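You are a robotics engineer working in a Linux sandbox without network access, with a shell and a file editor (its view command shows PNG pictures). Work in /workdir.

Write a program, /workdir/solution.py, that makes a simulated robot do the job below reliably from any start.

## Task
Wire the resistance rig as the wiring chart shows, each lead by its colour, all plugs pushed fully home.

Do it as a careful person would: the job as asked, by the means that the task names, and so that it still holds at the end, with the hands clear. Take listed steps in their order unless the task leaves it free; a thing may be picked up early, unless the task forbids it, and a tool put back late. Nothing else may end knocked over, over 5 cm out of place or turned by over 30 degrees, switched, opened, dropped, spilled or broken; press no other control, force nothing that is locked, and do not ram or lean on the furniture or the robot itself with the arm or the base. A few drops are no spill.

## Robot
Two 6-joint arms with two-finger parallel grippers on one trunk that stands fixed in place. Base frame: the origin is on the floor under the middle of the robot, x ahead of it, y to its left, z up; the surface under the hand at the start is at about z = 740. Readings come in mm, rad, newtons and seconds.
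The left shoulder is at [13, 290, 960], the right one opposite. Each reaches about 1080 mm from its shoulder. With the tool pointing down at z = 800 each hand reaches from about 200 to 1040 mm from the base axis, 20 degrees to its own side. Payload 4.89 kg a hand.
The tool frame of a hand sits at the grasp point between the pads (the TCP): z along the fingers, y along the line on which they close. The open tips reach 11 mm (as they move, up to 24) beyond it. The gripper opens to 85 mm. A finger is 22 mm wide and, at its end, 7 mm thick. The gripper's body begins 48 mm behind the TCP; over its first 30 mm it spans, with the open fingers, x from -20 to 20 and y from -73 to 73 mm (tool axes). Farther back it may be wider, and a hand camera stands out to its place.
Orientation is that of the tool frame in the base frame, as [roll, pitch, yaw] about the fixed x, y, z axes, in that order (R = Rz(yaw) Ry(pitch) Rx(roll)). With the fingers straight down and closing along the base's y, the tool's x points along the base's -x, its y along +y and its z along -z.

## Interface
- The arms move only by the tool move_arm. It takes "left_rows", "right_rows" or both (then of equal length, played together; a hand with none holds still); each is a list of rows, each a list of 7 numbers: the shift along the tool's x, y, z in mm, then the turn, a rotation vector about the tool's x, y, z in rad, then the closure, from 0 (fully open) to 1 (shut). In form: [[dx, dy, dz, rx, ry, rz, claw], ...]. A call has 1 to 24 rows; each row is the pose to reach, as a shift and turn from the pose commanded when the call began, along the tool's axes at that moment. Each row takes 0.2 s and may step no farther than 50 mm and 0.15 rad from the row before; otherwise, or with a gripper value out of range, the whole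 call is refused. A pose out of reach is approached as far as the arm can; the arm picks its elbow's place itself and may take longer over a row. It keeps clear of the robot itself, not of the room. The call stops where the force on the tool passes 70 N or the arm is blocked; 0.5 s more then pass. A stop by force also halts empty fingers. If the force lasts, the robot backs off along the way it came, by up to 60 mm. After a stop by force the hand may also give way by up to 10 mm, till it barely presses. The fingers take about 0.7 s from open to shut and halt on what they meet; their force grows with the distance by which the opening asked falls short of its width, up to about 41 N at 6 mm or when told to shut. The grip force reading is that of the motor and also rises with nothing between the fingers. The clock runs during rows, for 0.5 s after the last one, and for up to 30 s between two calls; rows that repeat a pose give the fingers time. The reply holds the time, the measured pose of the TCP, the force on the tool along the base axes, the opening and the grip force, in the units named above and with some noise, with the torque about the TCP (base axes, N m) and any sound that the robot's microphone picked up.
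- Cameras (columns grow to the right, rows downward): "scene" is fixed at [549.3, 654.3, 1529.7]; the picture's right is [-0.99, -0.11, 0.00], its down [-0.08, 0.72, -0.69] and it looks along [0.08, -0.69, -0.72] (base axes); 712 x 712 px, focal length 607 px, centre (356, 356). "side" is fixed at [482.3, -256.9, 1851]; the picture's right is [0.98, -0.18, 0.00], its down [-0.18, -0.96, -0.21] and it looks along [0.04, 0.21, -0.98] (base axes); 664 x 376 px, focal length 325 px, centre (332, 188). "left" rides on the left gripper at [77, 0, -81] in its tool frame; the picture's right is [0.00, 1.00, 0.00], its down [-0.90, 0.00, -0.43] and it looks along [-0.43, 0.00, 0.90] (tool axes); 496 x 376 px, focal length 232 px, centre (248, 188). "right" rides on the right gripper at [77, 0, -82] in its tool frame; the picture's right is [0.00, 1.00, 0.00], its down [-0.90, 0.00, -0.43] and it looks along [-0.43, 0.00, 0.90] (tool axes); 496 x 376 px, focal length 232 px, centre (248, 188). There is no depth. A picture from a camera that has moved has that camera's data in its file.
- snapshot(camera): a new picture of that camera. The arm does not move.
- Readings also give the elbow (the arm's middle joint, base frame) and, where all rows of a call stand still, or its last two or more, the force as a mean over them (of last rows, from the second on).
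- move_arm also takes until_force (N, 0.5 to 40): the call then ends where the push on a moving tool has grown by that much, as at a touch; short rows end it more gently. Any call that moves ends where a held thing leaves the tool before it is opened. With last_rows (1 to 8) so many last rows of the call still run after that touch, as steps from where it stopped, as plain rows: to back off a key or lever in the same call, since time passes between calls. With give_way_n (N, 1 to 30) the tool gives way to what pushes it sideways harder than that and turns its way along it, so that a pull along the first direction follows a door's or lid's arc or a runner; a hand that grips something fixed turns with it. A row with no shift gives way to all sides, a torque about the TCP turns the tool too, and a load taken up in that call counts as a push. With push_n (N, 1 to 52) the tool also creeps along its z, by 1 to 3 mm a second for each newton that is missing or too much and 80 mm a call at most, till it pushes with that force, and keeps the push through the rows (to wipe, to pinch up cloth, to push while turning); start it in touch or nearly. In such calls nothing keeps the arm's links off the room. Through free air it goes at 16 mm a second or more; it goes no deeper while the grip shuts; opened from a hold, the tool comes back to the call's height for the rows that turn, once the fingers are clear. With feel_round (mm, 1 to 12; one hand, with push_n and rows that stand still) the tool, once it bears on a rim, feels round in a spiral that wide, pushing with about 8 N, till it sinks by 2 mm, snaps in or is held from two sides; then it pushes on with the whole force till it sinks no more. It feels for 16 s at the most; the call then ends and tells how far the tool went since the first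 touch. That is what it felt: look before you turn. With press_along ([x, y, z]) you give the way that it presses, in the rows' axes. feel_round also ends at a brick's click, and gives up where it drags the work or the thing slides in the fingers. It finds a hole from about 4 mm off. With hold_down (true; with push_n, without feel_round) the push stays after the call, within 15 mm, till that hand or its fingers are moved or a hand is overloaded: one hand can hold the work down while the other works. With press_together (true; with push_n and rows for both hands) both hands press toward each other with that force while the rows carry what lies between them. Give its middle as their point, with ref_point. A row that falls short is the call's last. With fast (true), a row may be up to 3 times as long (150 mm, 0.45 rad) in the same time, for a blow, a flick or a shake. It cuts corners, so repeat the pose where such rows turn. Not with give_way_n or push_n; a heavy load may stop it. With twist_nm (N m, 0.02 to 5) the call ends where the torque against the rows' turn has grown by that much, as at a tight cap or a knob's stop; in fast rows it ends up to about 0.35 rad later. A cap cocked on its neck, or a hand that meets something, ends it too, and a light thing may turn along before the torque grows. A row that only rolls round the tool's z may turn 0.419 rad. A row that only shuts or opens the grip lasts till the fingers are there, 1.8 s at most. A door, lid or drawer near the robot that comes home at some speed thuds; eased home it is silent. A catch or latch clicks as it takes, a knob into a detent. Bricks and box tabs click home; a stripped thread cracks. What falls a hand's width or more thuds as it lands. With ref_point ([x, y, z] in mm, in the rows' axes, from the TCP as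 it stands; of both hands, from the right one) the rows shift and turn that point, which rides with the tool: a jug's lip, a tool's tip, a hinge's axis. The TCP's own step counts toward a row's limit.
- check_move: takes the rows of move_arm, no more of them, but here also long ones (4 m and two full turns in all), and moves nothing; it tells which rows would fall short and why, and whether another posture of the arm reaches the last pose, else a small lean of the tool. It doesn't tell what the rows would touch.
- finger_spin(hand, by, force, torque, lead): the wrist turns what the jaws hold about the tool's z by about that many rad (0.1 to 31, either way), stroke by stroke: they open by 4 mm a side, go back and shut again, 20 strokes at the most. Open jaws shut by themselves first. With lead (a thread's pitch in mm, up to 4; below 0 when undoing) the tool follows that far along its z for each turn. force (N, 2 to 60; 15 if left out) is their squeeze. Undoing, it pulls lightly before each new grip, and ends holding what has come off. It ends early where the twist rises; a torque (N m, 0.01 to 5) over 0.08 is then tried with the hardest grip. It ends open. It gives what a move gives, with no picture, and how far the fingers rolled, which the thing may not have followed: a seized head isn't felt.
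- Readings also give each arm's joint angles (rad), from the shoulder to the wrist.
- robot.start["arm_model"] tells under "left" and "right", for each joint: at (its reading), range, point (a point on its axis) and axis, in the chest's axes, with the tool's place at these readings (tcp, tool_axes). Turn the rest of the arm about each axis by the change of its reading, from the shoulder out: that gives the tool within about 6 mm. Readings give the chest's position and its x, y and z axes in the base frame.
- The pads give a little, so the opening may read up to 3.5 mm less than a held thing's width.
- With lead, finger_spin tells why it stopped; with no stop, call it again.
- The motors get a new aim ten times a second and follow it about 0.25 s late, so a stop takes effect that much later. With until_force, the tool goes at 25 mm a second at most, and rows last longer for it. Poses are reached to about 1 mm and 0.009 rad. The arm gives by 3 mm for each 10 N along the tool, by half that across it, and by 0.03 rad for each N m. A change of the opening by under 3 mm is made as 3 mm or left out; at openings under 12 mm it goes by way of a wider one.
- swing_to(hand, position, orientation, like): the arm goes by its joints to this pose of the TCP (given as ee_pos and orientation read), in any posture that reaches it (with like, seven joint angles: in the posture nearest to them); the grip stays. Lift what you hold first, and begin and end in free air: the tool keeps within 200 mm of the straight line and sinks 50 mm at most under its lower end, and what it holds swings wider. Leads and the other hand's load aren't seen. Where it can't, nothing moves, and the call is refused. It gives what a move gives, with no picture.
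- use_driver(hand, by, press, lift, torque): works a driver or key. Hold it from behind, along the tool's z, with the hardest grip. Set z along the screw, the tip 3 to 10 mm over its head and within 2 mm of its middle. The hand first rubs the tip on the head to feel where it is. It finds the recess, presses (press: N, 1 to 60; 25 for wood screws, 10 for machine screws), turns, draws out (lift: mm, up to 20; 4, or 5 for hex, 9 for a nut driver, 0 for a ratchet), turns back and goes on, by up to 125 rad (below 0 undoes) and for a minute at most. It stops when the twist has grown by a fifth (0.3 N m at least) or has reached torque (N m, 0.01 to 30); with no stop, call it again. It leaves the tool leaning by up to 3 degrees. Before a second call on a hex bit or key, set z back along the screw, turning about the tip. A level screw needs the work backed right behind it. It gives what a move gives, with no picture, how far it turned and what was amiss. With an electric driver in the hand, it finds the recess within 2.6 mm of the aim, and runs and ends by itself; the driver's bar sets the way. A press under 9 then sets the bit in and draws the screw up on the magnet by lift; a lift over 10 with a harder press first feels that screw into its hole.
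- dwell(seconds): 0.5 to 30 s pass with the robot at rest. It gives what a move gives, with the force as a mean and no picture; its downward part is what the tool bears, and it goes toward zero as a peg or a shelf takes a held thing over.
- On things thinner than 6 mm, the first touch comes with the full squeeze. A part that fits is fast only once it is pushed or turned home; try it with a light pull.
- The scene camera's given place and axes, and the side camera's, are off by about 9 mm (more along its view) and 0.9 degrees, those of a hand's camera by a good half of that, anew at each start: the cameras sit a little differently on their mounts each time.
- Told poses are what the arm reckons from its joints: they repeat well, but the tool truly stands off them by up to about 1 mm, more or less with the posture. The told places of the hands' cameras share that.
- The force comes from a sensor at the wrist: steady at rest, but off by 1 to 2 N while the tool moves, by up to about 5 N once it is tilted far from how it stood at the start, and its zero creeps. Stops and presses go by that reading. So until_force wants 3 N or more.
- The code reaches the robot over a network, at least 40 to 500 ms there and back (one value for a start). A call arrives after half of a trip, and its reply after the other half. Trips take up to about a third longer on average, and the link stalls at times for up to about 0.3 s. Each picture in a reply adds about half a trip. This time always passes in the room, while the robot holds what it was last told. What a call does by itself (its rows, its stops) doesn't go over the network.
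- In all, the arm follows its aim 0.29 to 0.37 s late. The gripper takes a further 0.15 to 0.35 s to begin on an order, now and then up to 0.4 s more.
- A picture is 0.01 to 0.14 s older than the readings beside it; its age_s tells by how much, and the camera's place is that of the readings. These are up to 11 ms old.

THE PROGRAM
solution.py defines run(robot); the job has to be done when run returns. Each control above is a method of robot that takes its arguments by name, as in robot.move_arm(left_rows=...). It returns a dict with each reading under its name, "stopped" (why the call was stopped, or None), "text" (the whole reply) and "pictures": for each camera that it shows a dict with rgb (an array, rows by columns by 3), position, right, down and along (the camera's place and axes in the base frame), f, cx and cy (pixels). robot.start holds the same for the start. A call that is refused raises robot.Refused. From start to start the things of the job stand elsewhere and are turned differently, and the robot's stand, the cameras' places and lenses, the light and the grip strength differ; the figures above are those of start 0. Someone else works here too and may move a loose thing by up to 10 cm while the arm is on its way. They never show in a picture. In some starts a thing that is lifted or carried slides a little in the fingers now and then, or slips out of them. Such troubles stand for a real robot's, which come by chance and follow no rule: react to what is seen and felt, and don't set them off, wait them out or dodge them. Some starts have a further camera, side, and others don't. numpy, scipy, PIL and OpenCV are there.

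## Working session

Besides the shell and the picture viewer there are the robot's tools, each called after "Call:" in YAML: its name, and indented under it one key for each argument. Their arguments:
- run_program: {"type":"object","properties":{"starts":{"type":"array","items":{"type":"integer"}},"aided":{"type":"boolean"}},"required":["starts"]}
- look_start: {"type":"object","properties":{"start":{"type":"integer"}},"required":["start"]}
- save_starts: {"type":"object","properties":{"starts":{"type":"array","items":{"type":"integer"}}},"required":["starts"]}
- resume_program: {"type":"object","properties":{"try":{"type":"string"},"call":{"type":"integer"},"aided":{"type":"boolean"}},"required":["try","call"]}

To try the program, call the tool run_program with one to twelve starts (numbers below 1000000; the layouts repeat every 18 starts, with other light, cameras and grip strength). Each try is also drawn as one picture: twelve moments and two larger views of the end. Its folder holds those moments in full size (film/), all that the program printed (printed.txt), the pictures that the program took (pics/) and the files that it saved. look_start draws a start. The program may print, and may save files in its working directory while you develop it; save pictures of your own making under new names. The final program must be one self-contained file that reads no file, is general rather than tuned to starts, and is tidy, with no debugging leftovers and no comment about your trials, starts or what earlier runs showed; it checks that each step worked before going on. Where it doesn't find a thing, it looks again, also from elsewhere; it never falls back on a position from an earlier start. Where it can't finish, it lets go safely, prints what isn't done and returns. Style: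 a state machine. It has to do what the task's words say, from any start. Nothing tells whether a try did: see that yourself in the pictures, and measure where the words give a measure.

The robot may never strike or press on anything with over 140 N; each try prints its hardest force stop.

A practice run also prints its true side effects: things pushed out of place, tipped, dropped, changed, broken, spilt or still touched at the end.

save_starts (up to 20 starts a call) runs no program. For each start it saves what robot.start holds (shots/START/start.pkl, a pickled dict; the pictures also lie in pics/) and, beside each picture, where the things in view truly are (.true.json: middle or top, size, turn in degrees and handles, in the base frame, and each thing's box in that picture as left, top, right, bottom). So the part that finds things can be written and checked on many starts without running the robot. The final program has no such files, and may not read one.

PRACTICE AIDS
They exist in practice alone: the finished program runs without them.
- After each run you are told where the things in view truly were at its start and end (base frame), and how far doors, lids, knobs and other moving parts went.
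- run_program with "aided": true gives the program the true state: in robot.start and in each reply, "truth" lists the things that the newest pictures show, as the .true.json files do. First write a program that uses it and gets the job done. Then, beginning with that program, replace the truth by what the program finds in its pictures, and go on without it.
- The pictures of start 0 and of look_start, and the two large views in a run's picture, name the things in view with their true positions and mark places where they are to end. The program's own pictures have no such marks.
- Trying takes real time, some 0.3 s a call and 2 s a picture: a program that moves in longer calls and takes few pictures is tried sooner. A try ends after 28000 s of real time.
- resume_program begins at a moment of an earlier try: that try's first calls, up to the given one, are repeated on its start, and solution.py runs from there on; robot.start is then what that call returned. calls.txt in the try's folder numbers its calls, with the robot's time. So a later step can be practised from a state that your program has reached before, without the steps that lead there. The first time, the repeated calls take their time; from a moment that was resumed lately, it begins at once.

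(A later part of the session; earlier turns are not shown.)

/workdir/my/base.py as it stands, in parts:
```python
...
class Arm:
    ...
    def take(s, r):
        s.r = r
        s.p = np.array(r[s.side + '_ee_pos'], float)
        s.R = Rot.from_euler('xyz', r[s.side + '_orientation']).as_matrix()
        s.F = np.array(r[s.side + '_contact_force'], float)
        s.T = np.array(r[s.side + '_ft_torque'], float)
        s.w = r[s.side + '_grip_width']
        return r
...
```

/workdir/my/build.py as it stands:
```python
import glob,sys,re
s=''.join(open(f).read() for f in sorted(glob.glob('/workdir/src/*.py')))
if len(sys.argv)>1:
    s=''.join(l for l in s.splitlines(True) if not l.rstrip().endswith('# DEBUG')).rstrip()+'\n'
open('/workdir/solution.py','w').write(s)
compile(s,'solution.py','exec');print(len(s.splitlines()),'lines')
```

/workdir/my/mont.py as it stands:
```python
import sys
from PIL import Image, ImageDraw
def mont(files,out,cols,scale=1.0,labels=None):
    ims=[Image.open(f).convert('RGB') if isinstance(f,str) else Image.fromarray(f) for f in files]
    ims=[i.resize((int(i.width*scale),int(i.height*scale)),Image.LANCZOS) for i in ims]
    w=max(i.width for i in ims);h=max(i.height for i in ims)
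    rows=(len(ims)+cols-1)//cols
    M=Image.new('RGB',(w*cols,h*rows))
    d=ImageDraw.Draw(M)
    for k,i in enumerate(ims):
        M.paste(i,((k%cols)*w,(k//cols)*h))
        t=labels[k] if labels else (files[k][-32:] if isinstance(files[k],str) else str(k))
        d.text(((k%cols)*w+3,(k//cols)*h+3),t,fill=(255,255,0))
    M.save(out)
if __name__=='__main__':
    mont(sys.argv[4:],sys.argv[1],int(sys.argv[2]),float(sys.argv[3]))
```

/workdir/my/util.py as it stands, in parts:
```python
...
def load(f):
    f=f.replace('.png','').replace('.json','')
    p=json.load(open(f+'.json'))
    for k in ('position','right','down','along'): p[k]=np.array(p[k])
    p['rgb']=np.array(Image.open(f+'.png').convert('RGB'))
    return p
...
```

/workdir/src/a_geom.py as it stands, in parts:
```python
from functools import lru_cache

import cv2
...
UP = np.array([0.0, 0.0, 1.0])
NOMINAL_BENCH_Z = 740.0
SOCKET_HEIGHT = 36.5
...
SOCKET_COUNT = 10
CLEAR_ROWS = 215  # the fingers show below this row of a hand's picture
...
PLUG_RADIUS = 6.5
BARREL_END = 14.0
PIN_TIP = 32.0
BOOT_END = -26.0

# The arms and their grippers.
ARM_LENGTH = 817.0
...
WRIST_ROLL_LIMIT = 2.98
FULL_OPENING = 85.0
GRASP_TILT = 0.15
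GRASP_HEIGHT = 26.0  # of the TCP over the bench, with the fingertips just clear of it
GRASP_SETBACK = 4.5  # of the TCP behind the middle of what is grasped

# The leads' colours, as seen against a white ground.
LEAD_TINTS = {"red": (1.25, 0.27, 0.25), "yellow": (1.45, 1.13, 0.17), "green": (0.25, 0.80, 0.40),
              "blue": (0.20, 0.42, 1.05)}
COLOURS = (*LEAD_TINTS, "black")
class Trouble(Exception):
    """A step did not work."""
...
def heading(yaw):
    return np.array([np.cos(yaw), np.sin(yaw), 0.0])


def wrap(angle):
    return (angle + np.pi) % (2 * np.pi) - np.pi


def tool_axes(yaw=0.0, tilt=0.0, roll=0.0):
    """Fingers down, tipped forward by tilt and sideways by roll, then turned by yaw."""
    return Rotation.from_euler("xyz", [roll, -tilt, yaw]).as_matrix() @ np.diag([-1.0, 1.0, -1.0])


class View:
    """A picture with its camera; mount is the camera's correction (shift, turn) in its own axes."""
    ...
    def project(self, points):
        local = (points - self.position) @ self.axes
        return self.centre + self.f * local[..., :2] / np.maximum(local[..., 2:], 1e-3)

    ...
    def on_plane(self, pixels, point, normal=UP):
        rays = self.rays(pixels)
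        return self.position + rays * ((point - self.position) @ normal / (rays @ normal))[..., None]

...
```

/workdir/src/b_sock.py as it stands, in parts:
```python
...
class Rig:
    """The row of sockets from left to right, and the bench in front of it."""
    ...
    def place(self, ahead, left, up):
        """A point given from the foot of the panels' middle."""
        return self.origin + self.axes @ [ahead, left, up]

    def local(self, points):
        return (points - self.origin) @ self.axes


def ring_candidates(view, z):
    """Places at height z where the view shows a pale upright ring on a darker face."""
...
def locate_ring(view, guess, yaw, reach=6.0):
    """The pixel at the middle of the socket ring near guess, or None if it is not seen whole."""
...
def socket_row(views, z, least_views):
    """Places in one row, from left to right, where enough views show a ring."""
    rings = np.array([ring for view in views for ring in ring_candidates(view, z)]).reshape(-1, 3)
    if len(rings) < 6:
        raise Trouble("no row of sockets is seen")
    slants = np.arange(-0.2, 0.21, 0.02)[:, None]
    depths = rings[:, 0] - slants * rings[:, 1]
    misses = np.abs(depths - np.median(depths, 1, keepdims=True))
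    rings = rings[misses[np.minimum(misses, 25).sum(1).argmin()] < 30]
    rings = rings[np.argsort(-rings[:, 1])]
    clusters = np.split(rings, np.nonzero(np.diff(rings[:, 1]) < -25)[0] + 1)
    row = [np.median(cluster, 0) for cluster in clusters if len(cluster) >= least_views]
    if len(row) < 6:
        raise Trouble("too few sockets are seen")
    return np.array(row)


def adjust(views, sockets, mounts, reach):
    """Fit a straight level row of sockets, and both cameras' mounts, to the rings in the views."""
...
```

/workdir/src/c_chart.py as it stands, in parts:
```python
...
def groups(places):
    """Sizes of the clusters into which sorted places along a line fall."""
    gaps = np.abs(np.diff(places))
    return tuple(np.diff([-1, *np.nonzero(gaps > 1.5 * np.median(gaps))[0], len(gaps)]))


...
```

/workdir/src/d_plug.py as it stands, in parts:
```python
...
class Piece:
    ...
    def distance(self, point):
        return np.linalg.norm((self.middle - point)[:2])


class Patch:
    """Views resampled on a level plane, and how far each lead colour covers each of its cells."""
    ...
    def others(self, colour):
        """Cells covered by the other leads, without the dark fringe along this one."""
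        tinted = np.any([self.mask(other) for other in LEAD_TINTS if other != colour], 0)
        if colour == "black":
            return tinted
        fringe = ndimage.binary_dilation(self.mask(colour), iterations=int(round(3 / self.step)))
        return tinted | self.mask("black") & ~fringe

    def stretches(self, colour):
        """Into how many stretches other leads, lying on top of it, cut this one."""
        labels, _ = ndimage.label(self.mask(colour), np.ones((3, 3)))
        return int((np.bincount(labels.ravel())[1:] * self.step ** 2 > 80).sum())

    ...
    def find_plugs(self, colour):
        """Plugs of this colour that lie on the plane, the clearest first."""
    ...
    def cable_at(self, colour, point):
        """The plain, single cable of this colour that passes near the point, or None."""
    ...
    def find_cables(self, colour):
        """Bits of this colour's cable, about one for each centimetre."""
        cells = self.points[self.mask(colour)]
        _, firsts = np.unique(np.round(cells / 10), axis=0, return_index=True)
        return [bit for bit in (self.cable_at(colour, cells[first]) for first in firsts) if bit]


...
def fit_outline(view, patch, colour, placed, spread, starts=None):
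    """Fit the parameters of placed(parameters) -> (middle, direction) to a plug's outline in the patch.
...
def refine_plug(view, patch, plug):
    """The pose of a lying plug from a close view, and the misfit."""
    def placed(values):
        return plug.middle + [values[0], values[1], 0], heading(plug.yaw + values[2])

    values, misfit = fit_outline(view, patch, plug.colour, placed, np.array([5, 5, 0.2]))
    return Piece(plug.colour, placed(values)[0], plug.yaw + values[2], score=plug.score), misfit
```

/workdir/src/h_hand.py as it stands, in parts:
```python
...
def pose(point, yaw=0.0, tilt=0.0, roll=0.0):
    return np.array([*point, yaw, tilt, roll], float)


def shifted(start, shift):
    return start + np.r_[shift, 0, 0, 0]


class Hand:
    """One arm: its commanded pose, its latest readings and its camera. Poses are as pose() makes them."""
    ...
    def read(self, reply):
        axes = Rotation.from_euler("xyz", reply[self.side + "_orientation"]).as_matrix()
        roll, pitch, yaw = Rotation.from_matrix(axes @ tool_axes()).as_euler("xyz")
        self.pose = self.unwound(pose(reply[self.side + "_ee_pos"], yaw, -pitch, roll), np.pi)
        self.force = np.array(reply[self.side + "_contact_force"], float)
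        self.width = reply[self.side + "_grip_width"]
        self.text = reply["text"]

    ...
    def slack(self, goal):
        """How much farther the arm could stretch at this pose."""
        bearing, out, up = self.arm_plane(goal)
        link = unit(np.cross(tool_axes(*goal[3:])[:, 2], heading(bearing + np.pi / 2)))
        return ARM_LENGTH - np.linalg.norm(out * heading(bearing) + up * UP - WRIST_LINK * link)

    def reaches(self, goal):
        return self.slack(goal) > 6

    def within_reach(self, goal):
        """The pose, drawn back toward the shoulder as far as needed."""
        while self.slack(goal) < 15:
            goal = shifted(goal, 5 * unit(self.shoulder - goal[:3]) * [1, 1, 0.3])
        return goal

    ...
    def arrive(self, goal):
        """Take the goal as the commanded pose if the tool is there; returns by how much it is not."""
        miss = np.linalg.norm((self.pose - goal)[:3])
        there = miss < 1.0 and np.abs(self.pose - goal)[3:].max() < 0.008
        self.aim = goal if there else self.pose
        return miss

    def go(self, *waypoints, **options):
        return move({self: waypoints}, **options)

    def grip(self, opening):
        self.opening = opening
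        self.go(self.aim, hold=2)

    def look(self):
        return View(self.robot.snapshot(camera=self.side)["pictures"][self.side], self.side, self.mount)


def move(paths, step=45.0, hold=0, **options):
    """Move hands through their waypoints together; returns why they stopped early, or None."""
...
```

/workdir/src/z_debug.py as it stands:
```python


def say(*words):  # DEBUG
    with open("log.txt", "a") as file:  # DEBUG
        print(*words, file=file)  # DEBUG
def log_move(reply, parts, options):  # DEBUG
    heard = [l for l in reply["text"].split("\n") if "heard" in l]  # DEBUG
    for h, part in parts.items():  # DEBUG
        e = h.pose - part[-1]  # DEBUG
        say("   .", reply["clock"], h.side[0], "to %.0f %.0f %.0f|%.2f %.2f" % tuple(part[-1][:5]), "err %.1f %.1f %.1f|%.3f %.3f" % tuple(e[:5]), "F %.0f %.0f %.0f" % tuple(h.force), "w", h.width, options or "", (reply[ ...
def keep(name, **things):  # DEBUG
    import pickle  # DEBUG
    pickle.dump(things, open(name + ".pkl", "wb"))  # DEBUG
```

```bash
cd /workdir; python3 - <<'E'
h=open('src/h_hand.py').read()
h=h.replace('''        """Take the goal as the commanded pose if the tool is there; returns by how much it is not."""
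        miss = np.linalg.norm((self.pose - goal)[:3])
        there = miss < 1.0 and np.abs(self.pose - goal)[3:].max() < 0.008
        self.aim = goal if there else self.pose
        return miss
''','''        """Reckon the commanded pose after a move toward the goal; returns how far off the tool is."""
        loaded = np.linalg.norm(self.force) > 6
        reckoned = shifted(self.pose, -ARM_GIVE * self.force * loaded)
        miss = np.linalg.norm((reckoned - goal)[:3])
        there = miss < 3 if loaded else miss < 1 and np.abs(self.pose - goal)[3:].max() < 0.008
        self.aim = goal if there else reckoned
        return miss
''')
open('src/h_hand.py','w').write(h)
a=open('src/a_geom.py').read()
a=a.replace('''FULL_OPENING = 85.0
''','''ARM_GIVE = 0.3  # mm for each newton
FULL_OPENING = 85.0
PLUG_OPENING = 22.0
''').replace('''BOOT_END = -26.0
''','''BOOT_END = -26.0
PIN_LENGTH = PIN_TIP - BARREL_END
''').replace('''from functools import lru_cache
''','''from dataclasses import dataclass
from functools import lru_cache
''')
open('src/a_geom.py','w').write(a)
E
cat > src/j_job.py <<'E'


# ---------------------------------------------------------------- the job

@dataclass
class Task:
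    """A hand takes a piece to a socket or, with no socket, to a clear place on the bench."""
    hand: Hand
    piece: Piece
    socket: int = None
    lead_in: float = 0.0  # from a bit of cable to its plug


@dataclass
class Hold:
    """Where a held plug's middle is in the tool frame, and the tool's tilt at which it lies level."""
    offset: np.ndarray
    tilt: float


class Wiring:
    """The state machine. Each state does one step, checks it and returns the next state."""

    def __init__(self, robot):
        self.robot = robot
        self.hands = Hand(robot, "left"), Hand(robot, "right")
        self.rig = None
        self.colours = None  # the chart's colour for each socket
        self.seated = set()
        self.bench = None
        self.loose = {}
        self.shunned = []
        self.task = None
        self.hold = None
        self.setbacks = 0
        self.rounds = 0
        self.done = False

    def run(self):
        state = self.survey
        while state:
            try:
                say("==", state.__name__, self.task and (self.task.hand.side, self.task.piece.colour, self.task.socket))  # DEBUG
                state = state()
            except (Trouble, self.robot.Refused) as trouble:
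                print(f"{state.__name__}: {trouble}")
                say("TROUBLE", state.__name__, trouble)  # DEBUG
                self.setbacks += 1
                state = self.recover if self.setbacks <= MOST_SETBACKS else self.finish
                if self.setbacks > MOST_SETBACKS + 2:
                    break
        self.report()

    # ------------------------------------------------------------ helpers

    def at(self, ahead, left, up, yaw=0.0, tilt=0.0, roll=0.0):
        return pose(self.rig.place(ahead, left, up), self.rig.yaw + yaw, tilt, roll)

    def travel(self, hand, *waypoints, **options):
        """Move one hand; it is a setback if it does not get there."""
        stopped = hand.go(*waypoints, **options)
        if stopped:
            raise Trouble(stopped)

    def look_with_both(self, goal):
        """Take each hand to goal(hand), and a picture there."""
        move({hand: [hand.within_reach(goal(hand))] for hand in self.hands}, hold=1)
        return [hand.look() for hand in self.hands]

    def parking(self, hand):
        return self.at(-290, 480 * hand.sign, 340)

    def make_room(self, hand, *waypoints):
        """Move a hand through free air while the other gets out of its way."""
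        other = next(other for other in self.hands if other is not hand)
        stopped = move({hand: waypoints, other: [self.parking(other)]}, hold=1)
        if stopped:
            raise Trouble(stopped)

    def on_bench(self, view, points):
        """Which points have the bench behind them in this view, not the fingers or the rig."""
        pixels = view.project(points)
        return (pixels[..., 1] < CLEAR_ROWS) & (self.rig.local(view.on_plane(pixels, self.rig.origin))[..., 0] < -2)

    def open_sockets(self, colour):
        return [index for index, wanted in enumerate(self.colours) if wanted == colour and index not in self.seated]

    def lead_sockets(self, colour):
        return self.rig.sockets[[wanted == colour for wanted in self.colours]]

    def lead_length(self, colour):
        return max(SHORTEST_LEAD, np.linalg.norm(np.subtract(*self.lead_sockets(colour))) + LEAD_SLACK)

    def seated_middle(self, socket):
        return self.rig.sockets[socket] - BARREL_END * self.rig.inward

    def grasp_pose(self, middle, yaw):
        point = middle - GRASP_SETBACK * heading(yaw)
        return pose([*point[:2], self.rig.origin[2] + GRASP_HEIGHT], yaw, GRASP_TILT)

    def socket_pose(self, socket):
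        """The pose of a hand round a seated plug."""
        grasp = self.grasp_pose(self.seated_middle(socket), self.rig.yaw)
        return shifted(grasp, (SOCKET_HEIGHT - PLUG_RADIUS) * UP)

    def holding(self, middle):
        """The pose that puts the held plug level, square to the panels, with its middle here."""
        angles = self.rig.yaw, self.hold.tilt
        return pose(middle - tool_axes(*angles) @ self.hold.offset, *angles)

    def can_grasp(self, hand, piece):
        grasp = self.grasp_pose(piece.middle, piece.yaw)
        outline = self.rig.local(grasp[:3] + HAND_OUTLINE @ tool_axes(*grasp[3:]).T)
        return outline[:, 0].max() < -5 and hand.reaches(shifted(grasp, HOVER * UP))

    def lying_plugs(self, patch, views, colour):
        """The plugs of a colour in a patch, without the one that is seated."""
        ghosts = [view.on_plane(view.project(self.seated_middle(socket)), patch.origin)
                  for view in views for socket in self.seated if self.colours[socket] == colour]
        return [plug for plug in patch.find_plugs(colour) if all(plug.distance(ghost) > 30 for ghost in ghosts)]

    def clear_spot(self, colour, cost):
        """The place on the bench that best combines room round it with a low cost(place)."""
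        room = ndimage.distance_transform_edt(self.bench.seen & ~self.bench.others(colour)) * self.bench.step
        spots, room = self.bench.points[::8, ::8].reshape(-1, 3), room[::8, ::8].ravel()
        ahead, left, _ = self.rig.local(spots).T
        fit = (ahead > -260) & (ahead < -110) & (np.abs(left) < 470)
        costs = [cost(spot) - 8 * min(free, 55) for spot, free in zip(spots[fit], room[fit])]
        say("  spot", self.rig.local(spots[fit][np.argmin(costs)]).round(), "room", room[fit][np.argmin(costs)].round())  # DEBUG
        return spots[fit][np.argmin(costs)]

    def out_of_reach(self, spot, socket):
        """How far a plug lying at this spot is from the reach of a hand that can seat it in the socket."""
        grasp = shifted(self.grasp_pose(spot, self.rig.yaw), HOVER * UP)
        return min((max(0.0, 50 - hand.slack(grasp)) for hand in self.hands if hand.reaches(self.socket_pose(socket))),
                   default=0.0)

    def check_grip(self):
        hand, piece = self.task.hand, self.task.piece
        if not max(0.5, 2 * piece.radius - 3.6) < hand.width < 2 * piece.radius + 1.2:
            raise Trouble(f"the fingers do not hold the {piece.colour} lead as they should")

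    def release(self, hand):
        """Open the fingers, and lift them off."""
        hand.go(hand.pose)
        hand.grip(max(PLUG_OPENING, hand.width + 8))
        hand.go(shifted(hand.aim, HOVER * UP - 6 * heading(hand.aim[3])), step=30, hold=1)

    # ------------------------------------------------------------ finding the rig

    def survey(self):
        """Find the sockets, and with them how the hands' cameras sit on their mounts."""
        for hand in self.hands:
            hand.opening = PLUG_OPENING
        ahead, aside = SURVEY_PLACES[self.setbacks % len(SURVEY_PLACES)]
        views = self.look_with_both(lambda hand: pose([ahead, aside * hand.sign, NOMINAL_BENCH_Z + 220], tilt=0.65))
        self.rig = Rig(socket_row(views, NOMINAL_BENCH_Z + SOCKET_HEIGHT, 1))
        try:
            for ahead, left, up, yaw, roll in SURVEY_VIEWS:
                views += self.look_with_both(
                    lambda hand: self.at(ahead, left + 220 * hand.sign, up, yaw, 0.35, roll))
            sockets, mounts = self.rig.sockets, {hand.side: np.zeros(6) for hand in self.hands}
            for reach in (14, 6):
                sockets, mounts = adjust(views, sockets, mounts, reach)
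            sockets, mounts = adjust(views, socket_row(views, sockets[0, 2], 2), mounts, 6)
        finally:
            self.rig = None
        if len(sockets) != SOCKET_COUNT:
            raise Trouble(f"{len(sockets)} sockets are seen instead of {SOCKET_COUNT}")
        self.rig = Rig(sockets)
        for hand in self.hands:
            hand.mount = mounts[hand.side]
        say("  rig", self.rig.origin.round(1), self.rig.local(sockets)[:, 1].round(1), mounts)  # DEBUG
        return self.read_chart

    def read_chart(self):
        grouping = groups(self.rig.local(self.rig.sockets)[:, 1])
        for hand in self.hands:
            for ahead, up in ((100, 250), (60, 230), (120, 290)):
                goal = hand.within_reach(self.at(ahead, 0, up, tilt=0.95))
                self.make_room(hand, self.at(-100, 200 * hand.sign, 260, tilt=0.5), goal)
                self.colours = read_chart(hand.look(), grouping)
                if self.colours:
                    hand.go(self.at(-100, 200 * hand.sign, 280, tilt=0.5))
                    return self.inspect
        raise Trouble("the chart cannot be read")

    # ------------------------------------------------------------ choosing what to do

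    def inspect(self):
        """Map the leads on the bench."""
        self.task = None
        if len(self.seated) == SOCKET_COUNT:
            return self.verify
        self.rounds += 1
        if self.rounds > MOST_ROUNDS:
            return self.finish
        ahead, aside, up = WATCH_PLACES[self.setbacks % len(WATCH_PLACES)]
        views = self.look_with_both(lambda hand: self.at(ahead, aside * hand.sign, up))
        self.bench = Patch(views, self.rig.place(0, 0, PLUG_RADIUS), self.rig.yaw,
                           (-335, 0), (-620, 620), 1.0, self.on_bench)
        self.loose = {colour: self.lying_plugs(self.bench, views, colour)[:len(self.open_sockets(colour))]
                      for colour in COLOURS if self.open_sockets(colour)}
        say("  loose", *[f"{p.colour} {self.rig.local(p.middle)[:2].round()} {p.yaw:.2f} s{p.score:.2f} c{self.bench.crowding(p):.0f};" for ps in self.loose.values() for p in ps])  # DEBUG
        draw(f"map{self.rounds:02d}", self.bench, [p for ps in self.loose.values() for p in ps])  # DEBUG
        return self.choose

    def choose(self):
        """Finish a lead that is begun; else begin with one that is short, on top and easy to take."""
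        begun = [colour for colour in self.loose if len(self.open_sockets(colour)) == 1]
        options = [option for colour in begun or self.loose
                   for option in (*self.plug_tasks(colour), *self.cable_tasks(colour))]
        if not options:
            raise Trouble("no lead is seen that can be taken")
        self.task = min(options, key=lambda option: option[0] + self.reluctance(option[1].piece))[1]
        return self.approach

    def reluctance(self, piece):
        """The cost of trying again where a grasp has failed."""
        return sum(1500 for old in self.shunned if old.colour == piece.colour and old.distance(piece.middle) < 15)

    def plug_tasks(self, colour):
        span = np.linalg.norm(np.subtract(*self.lead_sockets(colour)))
        for plug in self.loose[colour]:
            crowding = self.bench.crowding(plug)
            cost = span + 80 * self.bench.stretches(colour) + 3 * crowding + 2500 * (crowding > 40)
            cost += 100 * abs(wrap(plug.yaw - self.rig.yaw)) + 2000 * max(0.0, 0.7 - plug.score)
            for hand in self.hands:
                if not self.can_grasp(hand, plug):
                    continue
                strain = max(0.0, 120 - hand.slack(self.grasp_pose(plug.middle, plug.yaw)))
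                yield cost + strain + 1000, Task(hand, plug)
                for socket in self.open_sockets(colour):
                    if hand.reaches(self.socket_pose(socket)):
                        stretch = max(0.0, 120 - hand.slack(self.socket_pose(socket)))
                        way = plug.distance(self.rig.sockets[socket])
                        yield cost + strain + stretch + 0.1 * way, Task(hand, plug, socket)

    def cable_tasks(self, colour):
        """Ways to draw a plug that cannot be taken out into the open by its cable."""
        anchors = [self.rig.sockets[socket] for socket in self.seated if self.colours[socket] == colour]
        for bit in self.bench.find_cables(colour):
            if any(bit.distance(anchor) < 140 for anchor in anchors):
                continue
            cost, lead_in = 2000 + 10 * self.bench.crowding(bit), 100.0
            plug = min(self.loose[colour], key=lambda plug: plug.distance(bit.middle), default=None)
            if plug:
                lead_in = plug.distance(bit.middle)
                cost += 3 * abs(lead_in - 65)
                if (plug.middle - bit.middle) @ heading(bit.yaw) < 0:
                    bit.yaw = wrap(bit.yaw + np.pi)
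            else:
                cost += 800 - min((bit.distance(anchor) for anchor in anchors), default=0.0)
            for hand in self.hands:
                if self.can_grasp(hand, bit):
                    strain = max(0.0, 120 - hand.slack(self.grasp_pose(bit.middle, bit.yaw)))
                    yield cost + strain, Task(hand, bit, lead_in=min(lead_in, 100.0))

    # ------------------------------------------------------------ taking a piece

    def approach(self):
        """Hover over the piece and find it again from close by."""
        task, hand = self.task, self.task.hand
        hand.opening = PLUG_OPENING
        for _ in range(3):
            sought = task.piece
            self.make_room(hand, shifted(self.grasp_pose(sought.middle, sought.yaw), HOVER * UP))
            view = hand.look()
            origin = np.r_[sought.middle[:2], self.rig.origin[2] + sought.radius]
            patch = Patch([view], origin, sought.yaw, (-75, 50), (-50, 50), 1.0, self.on_bench)
            task.piece = self.find_again(view, patch, sought)
            say("  hover", task.piece.middle.round(1), round(task.piece.yaw, 3), "moved", (task.piece.middle - sought.middle).round(1), "crowd", patch.crowding(task.piece), "score", task.piece.score)  # DEBUG
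            draw(f"hover{self.rounds:02d}", patch, [task.piece])  # DEBUG
            if task.piece.distance(sought.middle) < 10 and abs(wrap(task.piece.yaw - sought.yaw)) < 0.3:
                break
        untried = not self.reluctance(task.piece)
        if untried and patch.crowding(task.piece) > 40 or not self.can_grasp(hand, task.piece):
            self.shunned.append(task.piece)
            raise Trouble(f"there is no room for the fingers at the {sought.colour} lead")
        return self.grasp

    def find_again(self, view, patch, sought):
        if sought.is_plug:
            plugs = self.lying_plugs(patch, [view], sought.colour)
            found = min(plugs, key=lambda plug: plug.distance(sought.middle), default=None)
            if found:
                close = Patch([view], found.middle, found.yaw, (-42, 30), (-18, 18), 0.5, self.on_bench)
                found, misfit = refine_plug(view, close, found)
                say("  misfit", round(misfit, 3))  # DEBUG
                return found
        else:
            found = patch.cable_at(sought.colour, sought.middle)
            if found:
                found.yaw = wrap(found.yaw + np.pi * (np.cos(found.yaw - sought.yaw) < 0))
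                return found
        self.shunned.append(sought)
        raise Trouble(f"the {sought.colour} lead is not where it was seen")

    def grasp(self):
        task, hand, piece = self.task, self.task.hand, self.task.piece
        goal = self.grasp_pose(piece.middle, piece.yaw)
        self.shunned.append(piece)
        self.travel(hand, shifted(goal, 45 * UP), step=20)
        hand.go(goal, step=5, until_force=6)
        if hand.pose[2] > goal[2] + piece.radius:
            raise Trouble("the fingers came down on something")
        hand.grip(0.0)
        self.check_grip()
        offset = tool_axes(*hand.pose[3:]).T @ (piece.middle - hand.pose[:3]) * [1, 0, 1]
        self.hold = Hold(offset, hand.pose[4])
        if task.socket is None:
            return self.set_aside
        return self.lay_out if len(self.open_sockets(piece.colour)) == 2 else self.carry

    # ------------------------------------------------------------ carrying

    def haul(self, *waypoints, **options):
        """Carry the held piece, gently enough to stop if its lead catches."""
        self.travel(self.task.hand, *waypoints, step=30, until_force=LEAD_PULL, **options)
        self.check_grip()

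    def staging(self):
        return self.holding(self.seated_middle(self.task.socket) - 125 * self.rig.inward + 35 * UP)

    def lay_out(self):
        """Lift the whole lead clear of the others, and lay it on top with its far plug in the open."""
        hand, colour = self.task.hand, self.task.piece.colour
        near = self.rig.sockets[self.task.socket]
        far = next(socket for socket in self.open_sockets(colour) if socket != self.task.socket)
        length = self.lead_length(colour)
        hang = length + HANG_EXTRA

        def aloft(ahead, left, up):
            return self.at(ahead, left, up, tilt=HANG_TILT)

        def cost(spot):
            ahead, left, _ = self.rig.local(spot)
            aside = abs(left - self.rig.local(near)[1])
            return (0.2 * np.linalg.norm(spot - self.rig.sockets[far]) + 10 * self.out_of_reach(spot, far)
                    + 10 * max(0.0, 20 - hand.slack(aloft(ahead + 45, left, hang + 30)))
                    + 5 * max(0.0, 110 - aside) + 5 * max(0.0, np.linalg.norm(spot - near) - (length - 110)))

        ahead, left, _ = self.rig.local(self.clear_spot(colour, cost))
        ahead += 45
        source = self.rig.local(hand.pose[:3])[1]
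        target = self.rig.local(near)[1]
        rise = [shifted(hand.aim, HOVER * UP), aloft(-190, source, 0.6 * hang), aloft(-170, source, hang + 30)]
        self.haul(*map(hand.within_reach, rise))
        self.travel(hand, hand.within_reach(aloft(ahead, left, hang + 30)), step=20, hold=4)
        if False: self.robot.snapshot(camera="scene")  # DEBUG
        self.travel(hand, hand.within_reach(aloft(ahead, left, hang)),
                    self.at(max(ahead - 90, -270), 0.85 * left + 0.15 * target, hang - 150, tilt=0.8),
                    self.staging(), step=15, hold=1)
        self.check_grip()
        return self.align

    def carry(self):
        """Take a lead's second plug over the other leads to its socket."""
        staging = self.staging()
        lifted = shifted(self.task.hand.aim, HOVER * UP)
        self.haul(lifted, shifted(staging, 60 * UP), staging)
        return self.align

    def set_aside(self):
        """Draw the piece out and lay it in the open, within reach of the hand that is to seat it."""
        task, hand, colour = self.task, self.task.hand, self.task.piece.colour
        anchors = [self.rig.sockets[socket] for socket in self.seated if self.colours[socket] == colour]
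        limit = self.lead_length(colour) - 80

        def laying(spot):
            return self.grasp_pose(spot - task.lead_in * self.rig.inward, self.rig.yaw)

        def cost(spot):
            return (0.5 * abs(task.piece.distance(spot) - 90) + 20 * max(0.0, 20 - hand.slack(laying(spot)))
                    + 10 * min(self.out_of_reach(spot, socket) for socket in self.open_sockets(colour))
                    + 20 * max(0.0, -self.rig.local(laying(spot)[:3])[0] - 300)
                    + sum(20 * max(0.0, np.linalg.norm(spot - anchor) - limit) for anchor in anchors))

        goal = shifted(laying(self.clear_spot(colour, cost)), UP)
        drawn = shifted(hand.aim, 40 * UP - 0.7 * task.lead_in * heading(hand.aim[3]))
        self.haul(*map(hand.within_reach, (drawn, shifted(drawn, 90 * UP), shifted(goal, 130 * UP + 20 * self.rig.inward))))
        hand.go(goal, step=10, until_force=5)
        self.release(hand)
        return self.inspect

    # ------------------------------------------------------------ seating a plug

    def align(self):
        """See how the plug sits in the fingers now."""
        hand, hold = self.task.hand, self.hold
        hand.go(hand.aim)
        view, axes = hand.look(), tool_axes(*hand.pose[3:])
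        gap = view.project(hand.pose[:3] + axes @ hold.offset)[0]
        fingertips = view.project(hand.pose[:3] + axes @ [11, 0, 24])[1]

        def usable(view, points):
            column, row = np.moveaxis(view.project(points), -1, 0)
            return (row < fingertips - 3) | (np.abs(column - gap) < 7)

        def placed(values):
            return (hand.pose[:3] + axes @ (hold.offset + values[:3]),
                    axes @ tool_axes(tilt=hold.tilt + values[3]).T @ heading(values[4]))

        patch = Patch([view], placed(np.zeros(5))[0], hand.pose[3], (-50, 36), (-20, 20), 0.5, usable)
        starts = [np.array([slide, 0, 0, turn, 0]) for slide in range(-12, 13, 3) for turn in (0, -0.25, 0.25)]
        values, misfit = fit_outline(view, patch, self.task.piece.colour, placed, np.array([4, 0.5, 0.5, 0.04, 0.02]), starts)
        say("  held", hold.offset.round(1), round(hold.tilt, 3), "change", values.round(2), "misfit", round(misfit, 3))  # DEBUG
        draw(f"held{self.rounds:02d}", patch, [])  # DEBUG
        keep(f"held{self.rounds:02d}", view=view.__dict__, pose=hand.pose, hold=hold.__dict__, colour=self.task.piece.colour)  # DEBUG
        return self.insert

    def insert(self):
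        hand, inward = self.task.hand, self.rig.inward
        home = self.holding(self.seated_middle(self.task.socket))
        self.travel(hand, shifted(home, 15 * UP - (PIN_LENGTH + 20) * inward), step=25)
        self.travel(hand, shifted(home, -(PIN_LENGTH + 5) * inward), step=10, hold=1)
        hand.go(shifted(home, -(PIN_LENGTH - 9) * inward), step=2, until_force=7)
        depth = PIN_LENGTH + (hand.pose - home)[:3] @ inward
        say("  entry depth", round(depth, 1))  # DEBUG
        if depth < 5:
            hand.go(shifted(home, -(PIN_LENGTH + 10) * inward), step=10)
            raise Trouble("the pin missed its socket")
        self.push_home(hand, home)
        return self.confirm

    def push_home(self, hand, home):
        hand.go(shifted(home, 8 * self.rig.inward), step=2, until_force=SEATING_PUSH)
        say("  pushed", round((hand.pose - home)[:3] @ self.rig.inward, 1), "snap" in hand.text)  # DEBUG
        self.release(hand)

    def standout(self, view, socket):
        """How far the plug in a socket stands out from the panel, or None if no plug of its colour is in it."""
        middle = self.seated_middle(socket)

        def placed(values):
            return middle + self.rig.axes @ [-values[0], values[1], 0], self.rig.inward

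        patch = Patch([view], middle, self.rig.yaw, (-60, 14), (-20, 20), 0.5, self.on_bench)
        starts = [np.array([out, 0.0]) for out in range(0, 18, 3)]
        values, misfit = fit_outline(view, patch, self.colours[socket], placed, np.array([8, 0.5]), starts)
        say("  standout", socket, values.round(1), round(misfit, 3))  # DEBUG
        draw(f"seat{self.rounds:02d}_{socket}", patch, [])  # DEBUG
        return values[0] if misfit < 0.25 else None

    def confirm(self):
        self.standout(self.task.hand.look(), self.task.socket)
        self.seated.add(self.task.socket)
        self.shunned = []
        return self.inspect

    def verify(self):
        self.done = True
        return self.finish

    # ------------------------------------------------------------ endings

    def let_go(self):
        """Lay down what a hand still holds, and lift both hands off the work."""
        for hand in self.hands:
            if hand.opening == 0:
                ahead, left, up = self.rig.local(hand.pose[:3])
                if hand.width > 0.5 and up > GRASP_HEIGHT + 10:
                    over = self.at(np.clip(ahead, -260, -110), left, max(up, 90), tilt=hand.pose[4])
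                    hand.go(hand.within_reach(over), step=20, until_force=LEAD_PULL)
                    hand.go(hand.within_reach(self.grasp_pose(over[:3], self.rig.yaw)), step=15, until_force=6)
                self.release(hand)
            elif self.rig and self.rig.local(hand.pose[:3])[2] < GRASP_HEIGHT + HOVER:
                hand.go(shifted(hand.aim, HOVER * UP))

    def recover(self):
        self.let_go()
        return self.survey if not self.rig else self.read_chart if not self.colours else self.inspect

    def finish(self):
        self.let_go()
        if self.rig:
            move({hand: [self.parking(hand)] for hand in self.hands})
        self.robot.snapshot(camera="scene")  # DEBUG
        return None

    def report(self):
        if self.done:
            print("The rig is wired as the chart shows, and all plugs are home.")
        elif not self.colours:
            print("Not done: no lead is plugged in, as the sockets or the chart could not be made out.")
        else:
            missing = [f"{index + 1} ({colour})" for index, colour in enumerate(self.colours) if index not in self.seated]
            print("Not done: no plug is known to be home in these sockets, counted from the left:", ", ".join(missing))


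def run(robot):
    Wiring(robot).run()
E
python3 - <<'E'
a=open('/workdir/src/a_geom.py').read()
a=a.replace('''
# The leads' colours''','''HOVER = 85.0
HAND_OUTLINE = np.array([[x, side * y, z] for side in (-1, 1)
                         for x, y, z in ((-11, 19, 24), (-20, 62, -48), (20, 62, -48), (95, 30, -81))])

# Handling the leads.
SHORTEST_LEAD = 400.0
LEAD_SLACK = 110.0  # by which a long lead exceeds the span of its sockets
HANG_TILT = 1.1
HANG_EXTRA = 85.0  # what its plugs add to a hanging lead
LEAD_PULL = 10.0  # N
SEATING_PUSH = 24.0  # N
MOST_SETBACKS = 4
MOST_ROUNDS = 16

# Where the hands look from: for the rig; at its sockets; at the bench.
SURVEY_PLACES = ((580, 200), (520, 260), (620, 180))
SURVEY_VIEWS = ((-70, 100, 130, -0.7, 0.0), (-55, 0, 125, 0.0, 0.35), (-55, 0, 125, 0.0, -0.35), (-70, -100, 130, 0.7, 0.0))
WATCH_PLACES = ((-160, 240, 305), (-150, 200, 330), (-170, 290, 320))

# The leads' colours''')
open('/workdir/src/a_geom.py','w').write(a)
z=open('/workdir/src/z_debug.py').read()
z+='''def draw(name, patch, pieces):  # DEBUG
    im = np.full(patch.seen.shape + (3,), 255.0)  # DEBUG
    for c, v in dict(red=(255,0,0), yellow=(255,220,0), green=(0,170,0), blue=(0,60,255), black=(0,0,0)).items():  # DEBUG
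        a = (patch.cover[c] * (patch.cover[c] > 0.25))[..., None]; im = im * (1 - a) + a * np.array(v)  # DEBUG
    im[~patch.seen] = 200; im = im.astype(np.uint8)  # DEBUG
    px = lambda P: (int(((P - patch.origin) @ heading(patch.yaw + np.pi / 2) - patch.across[0]) / patch.step), int(((P - patch.origin) @ heading(patch.yaw) - patch.along[0]) / patch.step))  # DEBUG
    for p in pieces: cv2.line(im, px(p.middle), px(p.middle + 32 * heading(p.yaw)), (255, 0, 255), 1)  # DEBUG
    cv2.imwrite(name + ".png", im[::-1, ::-1, ::-1])  # DEBUG
'''
open('/workdir/src/z_debug.py','w').write(z)
E
python3 my/build.py
```

```text
1090 lines
```

Call:
run_program:
  starts: [5]

```text
start 5: the program ran to its end; ended at 142 s after 80 calls; force stops 0; side effects: none; picture: runs/007_start5/film.png
truly, at the start (base frame, mm): red patch lead middle [539.0, -237.0, 744.0]; red banana plug middle [671.0, -198.0, 746.0], turned -91.0 degrees; red banana plug middle [669.0, -287.0, 746.0], turned -93.0 degrees; yellow patch lead middle [585.0, 224.0, 743.0]; yellow banana plug middle [677.0, 328.0, 746.0], turned -61.0 degrees; yellow banana plug middle [721.0, 249.0, 746.0], turned -61.0 degrees; black patch lead middle [557.0, -76.0, 742.0]; black banana plug middle [698.0, 22.0, 746.0], turned -91.0 degrees; black banana plug middle [719.0, -155.0, 746.0], turned -83.0 degrees; blue patch lead middle [589.0, -310.0, 743.0]; blue banana plug middle [712.0, -249.0, 746.0], turned -83.0 degrees; blue banana plug middle [727.0, -338.0, 746.0], turned -83.0 degrees; green patch lead middle [600.0, 96.0, 743.0]; green banana plug middle [711.0, 182.0, 746.0], turned -69.0 degrees; green banana plug middle [736.0, 99.0, 746.0], turned -72.0 degrees
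truly, at the end (base frame, mm): red patch lead middle [539.0, -237.0, 744.0]; red banana plug middle [671.0, -198.0, 746.0], turned -91.0 degrees; red banana plug middle [669.0, -287.0, 746.0], turned -93.0 degrees; yellow patch lead middle [585.0, 224.0, 743.0]; yellow banana plug middle [677.0, 328.0, 746.0], turned -61.0 degrees; yellow banana plug middle [721.0, 249.0, 746.0], turned -61.0 degrees; black patch lead middle [557.0, -76.0, 742.0]; black banana plug middle [698.0, 22.0, 746.0], turned -91.0 degrees; black banana plug middle [719.0, -155.0, 746.0], turned -83.0 degrees; blue patch lead middle [589.0, -310.0, 743.0]; blue banana plug middle [712.0, -249.0, 746.0], turned -83.0 degrees; blue banana plug middle [727.0, -338.0, 746.0], turned -83.0 degrees; green patch lead middle [600.0, 96.0, 743.0]; green banana plug middle [711.0, 182.0, 746.0], turned -69.0 degrees; green banana plug middle [736.0, 99.0, 746.0], turned -72.0 degrees
survey: 11 sockets are seen instead of 10
read_chart: the chart cannot be read
read_chart: the chart cannot be read
read_chart: the chart cannot be read
read_chart: the chart cannot be read
Not done: no lead is plugged in, as the sockets or the chart could not be made out.
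```

```bash
cd /workdir; head -32 runs/007_start5/log.txt | cut -c1-330; ls runs/007_start5/pics/*.png | xargs -n1 basename | tr '\n' ' '
```

```text
== survey None
   . 1.9 l to 580 200 960|-0.00 0.65 err -0.3 0.0 0.5|-0.004 -0.001 F -1 -0 0 w 22.4  
   . 1.9 r to 580 -200 960|0.00 0.65 err -0.1 0.1 0.7|-0.002 0.001 F -0 1 0 w 22.4  
   . 5.2 l to 727 282 870|-0.71 0.35 err -0.2 0.6 0.1|-0.000 0.001 F -1 -1 -0 w 22.4  
   . 5.2 r to 723 -158 870|-0.71 0.35 err -0.5 0.3 0.1|-0.000 -0.004 F -1 0 1 w 22.4  
   . 7.9 l to 741 182 865|-0.01 0.35 err -0.4 -0.1 0.2|-0.002 0.003 F -0 0 1 w 22.4  
   . 7.9 r to 737 -258 865|-0.01 0.35 err -0.1 0.3 0.6|0.001 0.002 F 2 0 -0 w 22.4  
   . 9.9 l to 741 182 865|-0.01 0.35 err -0.4 0.6 -0.1|-0.000 0.001 F -1 -1 -0 w 22.4  
   . 9.9 r to 737 -258 865|-0.01 0.35 err 0.2 0.6 -0.3|-0.000 -0.001 F -1 1 1 w 22.4  
   . 12.6 l to 725 82 870|0.69 0.35 err -0.2 -0.1 -0.1|-0.002 0.001 F -0 0 0 w 22.4  
   . 12.6 r to 721 -358 870|0.69 0.35 err -0.5 0.2 0.8|-0.002 0.002 F 2 -0 -0 w 22.4  
adjust 57 [4 5 7 8 6 7 7 5 4 4] 0.075 [ 7.942913e+02 -7.000000e-04  7.770165e+02]
adjust 59 [4 5 6 8 6 7 8 7 4 4] 0.074 [ 7.942878e+02 -6.000000e-04  7.770250e+02]
adjust 58 [4 5 7 8 7 6 7 6 4 4] 0.078 [ 7.942160e+02 -7.000000e-04  7.769208e+02]
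TROUBLE survey 11 sockets are seen instead of 10
== recover None
== survey None
   . 21.4 l to 520 260 960|-0.00 0.65 err -0.6 -0.4 -0.2|-0.002 0.001 F -1 -1 -0 w 22.4  
   . 21.4 r to 520 -260 960|0.00 0.65 err 0.0 -0.2 -0.3|0.002 0.001 F 0 1 1 w 22.4  
   . 24.6 l to 728 282 870|-0.70 0.35 err -0.1 0.0 0.0|-0.001 -0.001 F -1 -1 -0 w 22.4  
   . 24.6 r to 726 -158 870|-0.70 0.35 err -0.8 0.5 -0.3|0.003 0.001 F -0 0 1 w 22.4  
   . 27.3 l to 743 182 865|-0.00 0.35 err -0.0 0.4 0.1|-0.000 0.006 F -0 0 1 w 22.4  
   . 27.3 r to 741 -258 865|-0.00 0.35 err 0.1 -0.0 0.7|0.001 0.001 F 1 -0 -0 w 22.4  
   . 29.4 l to 743 182 865|-0.00 0.35 err -0.0 0.3 0.2|0.005 -0.003 F -1 -1 -0 w 22.4  
   . 29.4 r to 741 -258 865|-0.00 0.35 err 0.2 0.3 0.5|0.001 0.001 F -0 0 2 w 22.4  
   . 32.1 l to 728 82 870|0.70 0.35 err -0.3 0.0 0.4|-0.001 -0.001 F -0 -0 1 w 22.4  
   . 32.1 r to 726 -358 870|0.70 0.35 err -0.0 -0.0 0.8|0.003 0.001 F 1 -0 -0 w 22.4  
adjust 56 [4 5 5 7 6 7 7 6 5 4] 0.052 [ 7.941405e+02 -5.000000e-04  7.765986e+02]
adjust 57 [4 5 6 7 6 7 7 6 5 4] 0.053 [ 7.941553e+02 -4.000000e-04  7.766084e+02]
adjust 41 [4 5 0 6 6 6 5 5 4] 0.055 [ 7.941393e+02 -6.000000e-04  7.765634e+02]
  rig [794.2 -58.6 740.1] [ 363.9  303.9  144.6   21.4  -30.8  -82.7 -134.7 -261.6 -321.7 -363.9] {'left': array([-6.77316396e-01, -3.15107182e+00, -2.44236719e-01, -1.45055746e-03,
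       -1.17607493e-02, -2.26315278e-03]), 'right': array([ 3.39034095e+00, -1.27779508e+00,  8.42312173e+00,  4.15950397e-03,
000_left.png 000_right.png 000_scene.png 000_side.png 002_left.png 003_right.png 006_left.png 007_right.png 009_left.png 010_right.png 012_left.png 013_right.png 016_left.png 017_right.png 020_left.png 021_right.png 023_left.png 024_right.png 027_left.png 028_right.png 030_left.png 031_right.png 033_left.png 034_right.png 037_left.png 039_left.png 042_left.png 044_right.png 047_right.png 049_right.png 052_left.png 054_left.png 057_left.png 059_right.png 062_right.png 064_right.png 067_left.png 069_left.png 072_left.png 074_right.png 077_right.png 079_right.png 082_left.png 084_left.png 087_left.png 089_right.png 092_right.png 094_right.png 097_scene.png 
```

```bash
cd /workdir; cat > my/t.py <<'E'
from util import *
import pickle,time
exec(''.join(open(f'src/{n}.py').read() for n in ('a_geom','b_sock','c_chart','d_plug')))
say=print
fs=sorted(f for f in glob.glob(f'runs/007_start5/pics/*.png') if '000_' not in f)
m,row=pickle.load(open('my/cal5.pkl','rb'))
print(row[:,1].round())
for f in fs[:20]:
    side=f.split('_')[-1][:-4];v=View(load(f),side,m[side])
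    c=[p for p in ring_candidates(v,776.5)]
    print(f[-13:-4],len(c),[(int(p[0]),int(p[1]),locate_ring(v,p,0,4) is not None) for p in c if np.linalg.norm(row-p,axis=1).min()>6])
mont([fs[k] for k in (0,2,4,9,20,23)],'my/a.png',3,1)
E
rm -f my/*.png; python3 my/t.py
```

```text
[ 305.  245.  126.   74.  -37.  -89. -141. -194. -321. -381.]
/002_left 10 [(872, 335, False), (830, 72, False)]
003_right 10 [(830, 116, False), (828, -406, False)]
/006_left 14 [(792, -31, True), (818, 41, False), (908, 243, False), (792, -134, True), (845, 296, False), (792, -368, False), (792, -185, True)]
007_right 7 [(818, -434, False), (908, -142, False)]
/009_left 8 [(924, 405, False), (857, 372, False), (912, 185, False), (864, 285, False)]
010_right 11 [(821, 150, False), (914, -266, False), (1035, -268, False)]
/012_left 15 [(821, 62, False), (860, 98, False), (858, 18, False), (923, 17, False), (824, -214, False), (912, 180, False), (857, 252, False)]
013_right 5 [(822, -415, False)]
/016_left 7 [(818, 95, False), (851, 98, False)]
017_right 9 [(819, -380, False)]
/020_left 10 [(837, 65, False), (887, 321, False)]
021_right 10 [(836, 122, False), (839, -401, False)]
/023_left 14 [(792, -31, True), (818, 41, False), (846, 201, False), (792, -134, True), (848, 293, False), (819, 18, False)]
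024_right 8 [(816, -431, False), (908, -142, False)]
/027_left 8 [(921, 405, False), (911, 186, False), (855, 372, False), (800, 164, False)]
028_right 10 [(791, 117, False), (819, 149, False), (801, -268, False), (858, 36, False)]
/030_left 11 [(821, 62, False), (858, 98, False), (912, 180, False)]
031_right 5 [(821, -413, False)]
/033_left 6 [(818, 95, False)]
034_right 9 [(819, -380, False)]
```

View /workdir/my/a.png

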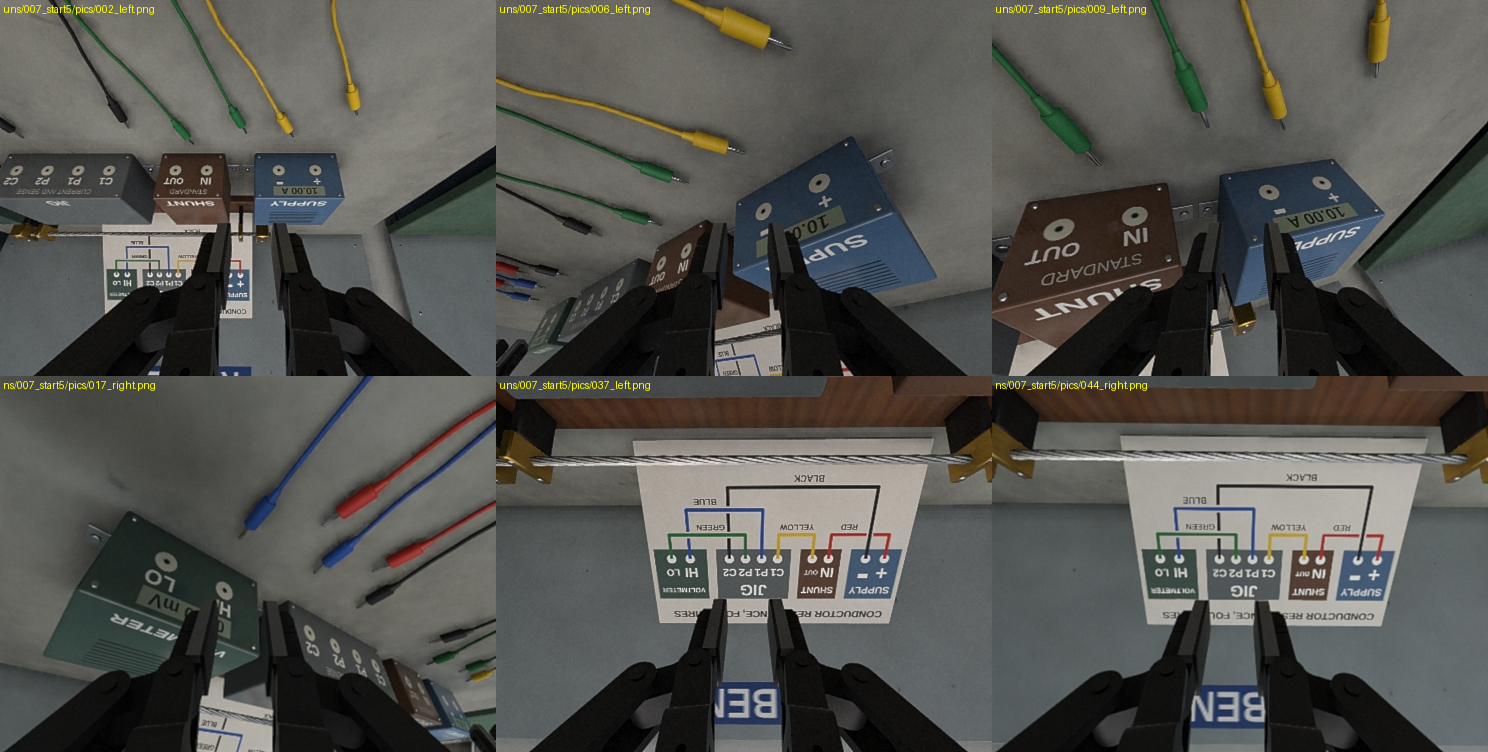

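```bash
cd /workdir; python3 - <<'E'
b=open('src/b_sock.py').read()
b=b.replace('''    rings = np.array([ring for view in views for ring in ring_candidates(view, z)]).reshape(-1, 3)
''','''    sightings = [(view, locate_ring(view, guess, 0.0, 8)) for view in views for guess in ring_candidates(view, z)]
    rings = np.array([view.on_plane(pixel, z * UP) for view, pixel in sightings if pixel is not None])
''')
open('src/b_sock.py','w').write(b)
E
cat > my/t.py <<'E'
from util import *
import pickle,time
exec(''.join(open(f'src/{n}.py').read() for n in ('a_geom','b_sock','c_chart','d_plug')))
say=lambda *a:0
fs=sorted(f for f in glob.glob(f'runs/007_start5/pics/*.png') if '000_' not in f)
sets=[[View(load(f),f.split('_')[-1][:-4]) for f in F] for F in (fs[:10],fs[10:20])]
for s in (8,3,4):
  V=[]
  for k in (0,1,2,4,5):
    for side in ('left','right'):
      V+=[View(load(sorted(f for f in glob.glob(f'runs/004_start{s}/pics/*{side}.png') if '000_' not in f)[k]),side)]
  sets.append(V)
for V in sets:
  t=time.time()
  row=socket_row(V[:2],776.5,1);m=dict(left=np.zeros(6),right=np.zeros(6));print(len(row),end=' ')
  for reach in (14,6): row,m=adjust(V,row,m,reach)
  row=socket_row(V,row[0,2],2)
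  row,m=adjust(V,row,m,6);print(np.round(Rig(row).local(row)[:,1]),round(time.time()-t))
E
python3 my/t.py; python3 my/build.py
```

```text
10 [ 343.  283.  164.  112.    1.  -52. -103. -156. -283. -343.] 9
10 [ 343.  283.  164.  112.    0.  -52. -104. -156. -283. -343.] 8
10 [ 342.  282.  163.  112.    1.  -51. -103. -155. -282. -342.] 8
10 [ 343.  282.  164.  111.    0.  -52. -104. -156. -283. -343.] 8
10 [ 342.  283.  164.  112.    1.  -51. -103. -156. -282. -342.] 8
1091 lines
```

Call:
run_program:
  starts: [5]

```text
start 5: the program ran to its end; ended at 678 s after 289 calls; force stops 0; side effects: none; picture: runs/008_start5/film.png
truly, at the start (base frame, mm): red patch lead middle [539.0, -237.0, 744.0]; red banana plug middle [671.0, -198.0, 746.0], turned -91.0 degrees; red banana plug middle [669.0, -287.0, 746.0], turned -93.0 degrees; yellow patch lead middle [585.0, 224.0, 743.0]; yellow banana plug middle [677.0, 328.0, 746.0], turned -61.0 degrees; yellow banana plug middle [721.0, 249.0, 746.0], turned -61.0 degrees; black patch lead middle [557.0, -76.0, 742.0]; black banana plug middle [698.0, 22.0, 746.0], turned -91.0 degrees; black banana plug middle [719.0, -155.0, 746.0], turned -83.0 degrees; blue patch lead middle [589.0, -310.0, 743.0]; blue banana plug middle [712.0, -249.0, 746.0], turned -83.0 degrees; blue banana plug middle [727.0, -338.0, 746.0], turned -83.0 degrees; green patch lead middle [600.0, 96.0, 743.0]; green banana plug middle [711.0, 182.0, 746.0], turned -69.0 degrees; green banana plug middle [736.0, 99.0, 746.0], turned -72.0 degrees
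truly, at the end (base frame, mm): red patch lead middle [667.0, 227.0, 768.0]; red banana plug middle [784.0, 126.0, 776.0], turned -90.0 degrees; red banana plug middle [784.0, 305.0, 776.0], turned 90.0 degrees; yellow patch lead middle [671.0, 11.0, 754.0]; yellow banana plug middle [784.0, -37.0, 776.0], turned -90.0 degrees; yellow banana plug middle [784.0, 74.0, 776.0], turned -90.0 degrees; black patch lead middle [676.0, 23.0, 760.0]; black banana plug middle [784.0, 245.0, 776.0], turned -90.0 degrees; black banana plug middle [784.0, -193.0, 776.0], turned -90.0 degrees; blue patch lead middle [668.0, -191.0, 767.0]; blue banana plug middle [783.0, -320.0, 776.0], turned -90.0 degrees; blue banana plug middle [782.0, -89.0, 776.0], turned 90.0 degrees; green patch lead middle [689.0, -264.0, 772.0]; green banana plug middle [784.0, -380.0, 776.0], turned 89.0 degrees; green banana plug middle [784.0, -141.0, 776.0], turned -90.0 degrees
insert: the pin missed its socket
grasp: the fingers do not hold the green lead as they should
set_aside: stopped in row 6 (right hand): the force on the tool changed by as much as was asked; the commanded pose now lies on the row's line, as far along as the tool got
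The rig is wired as the chart shows, and all plugs are home.
```

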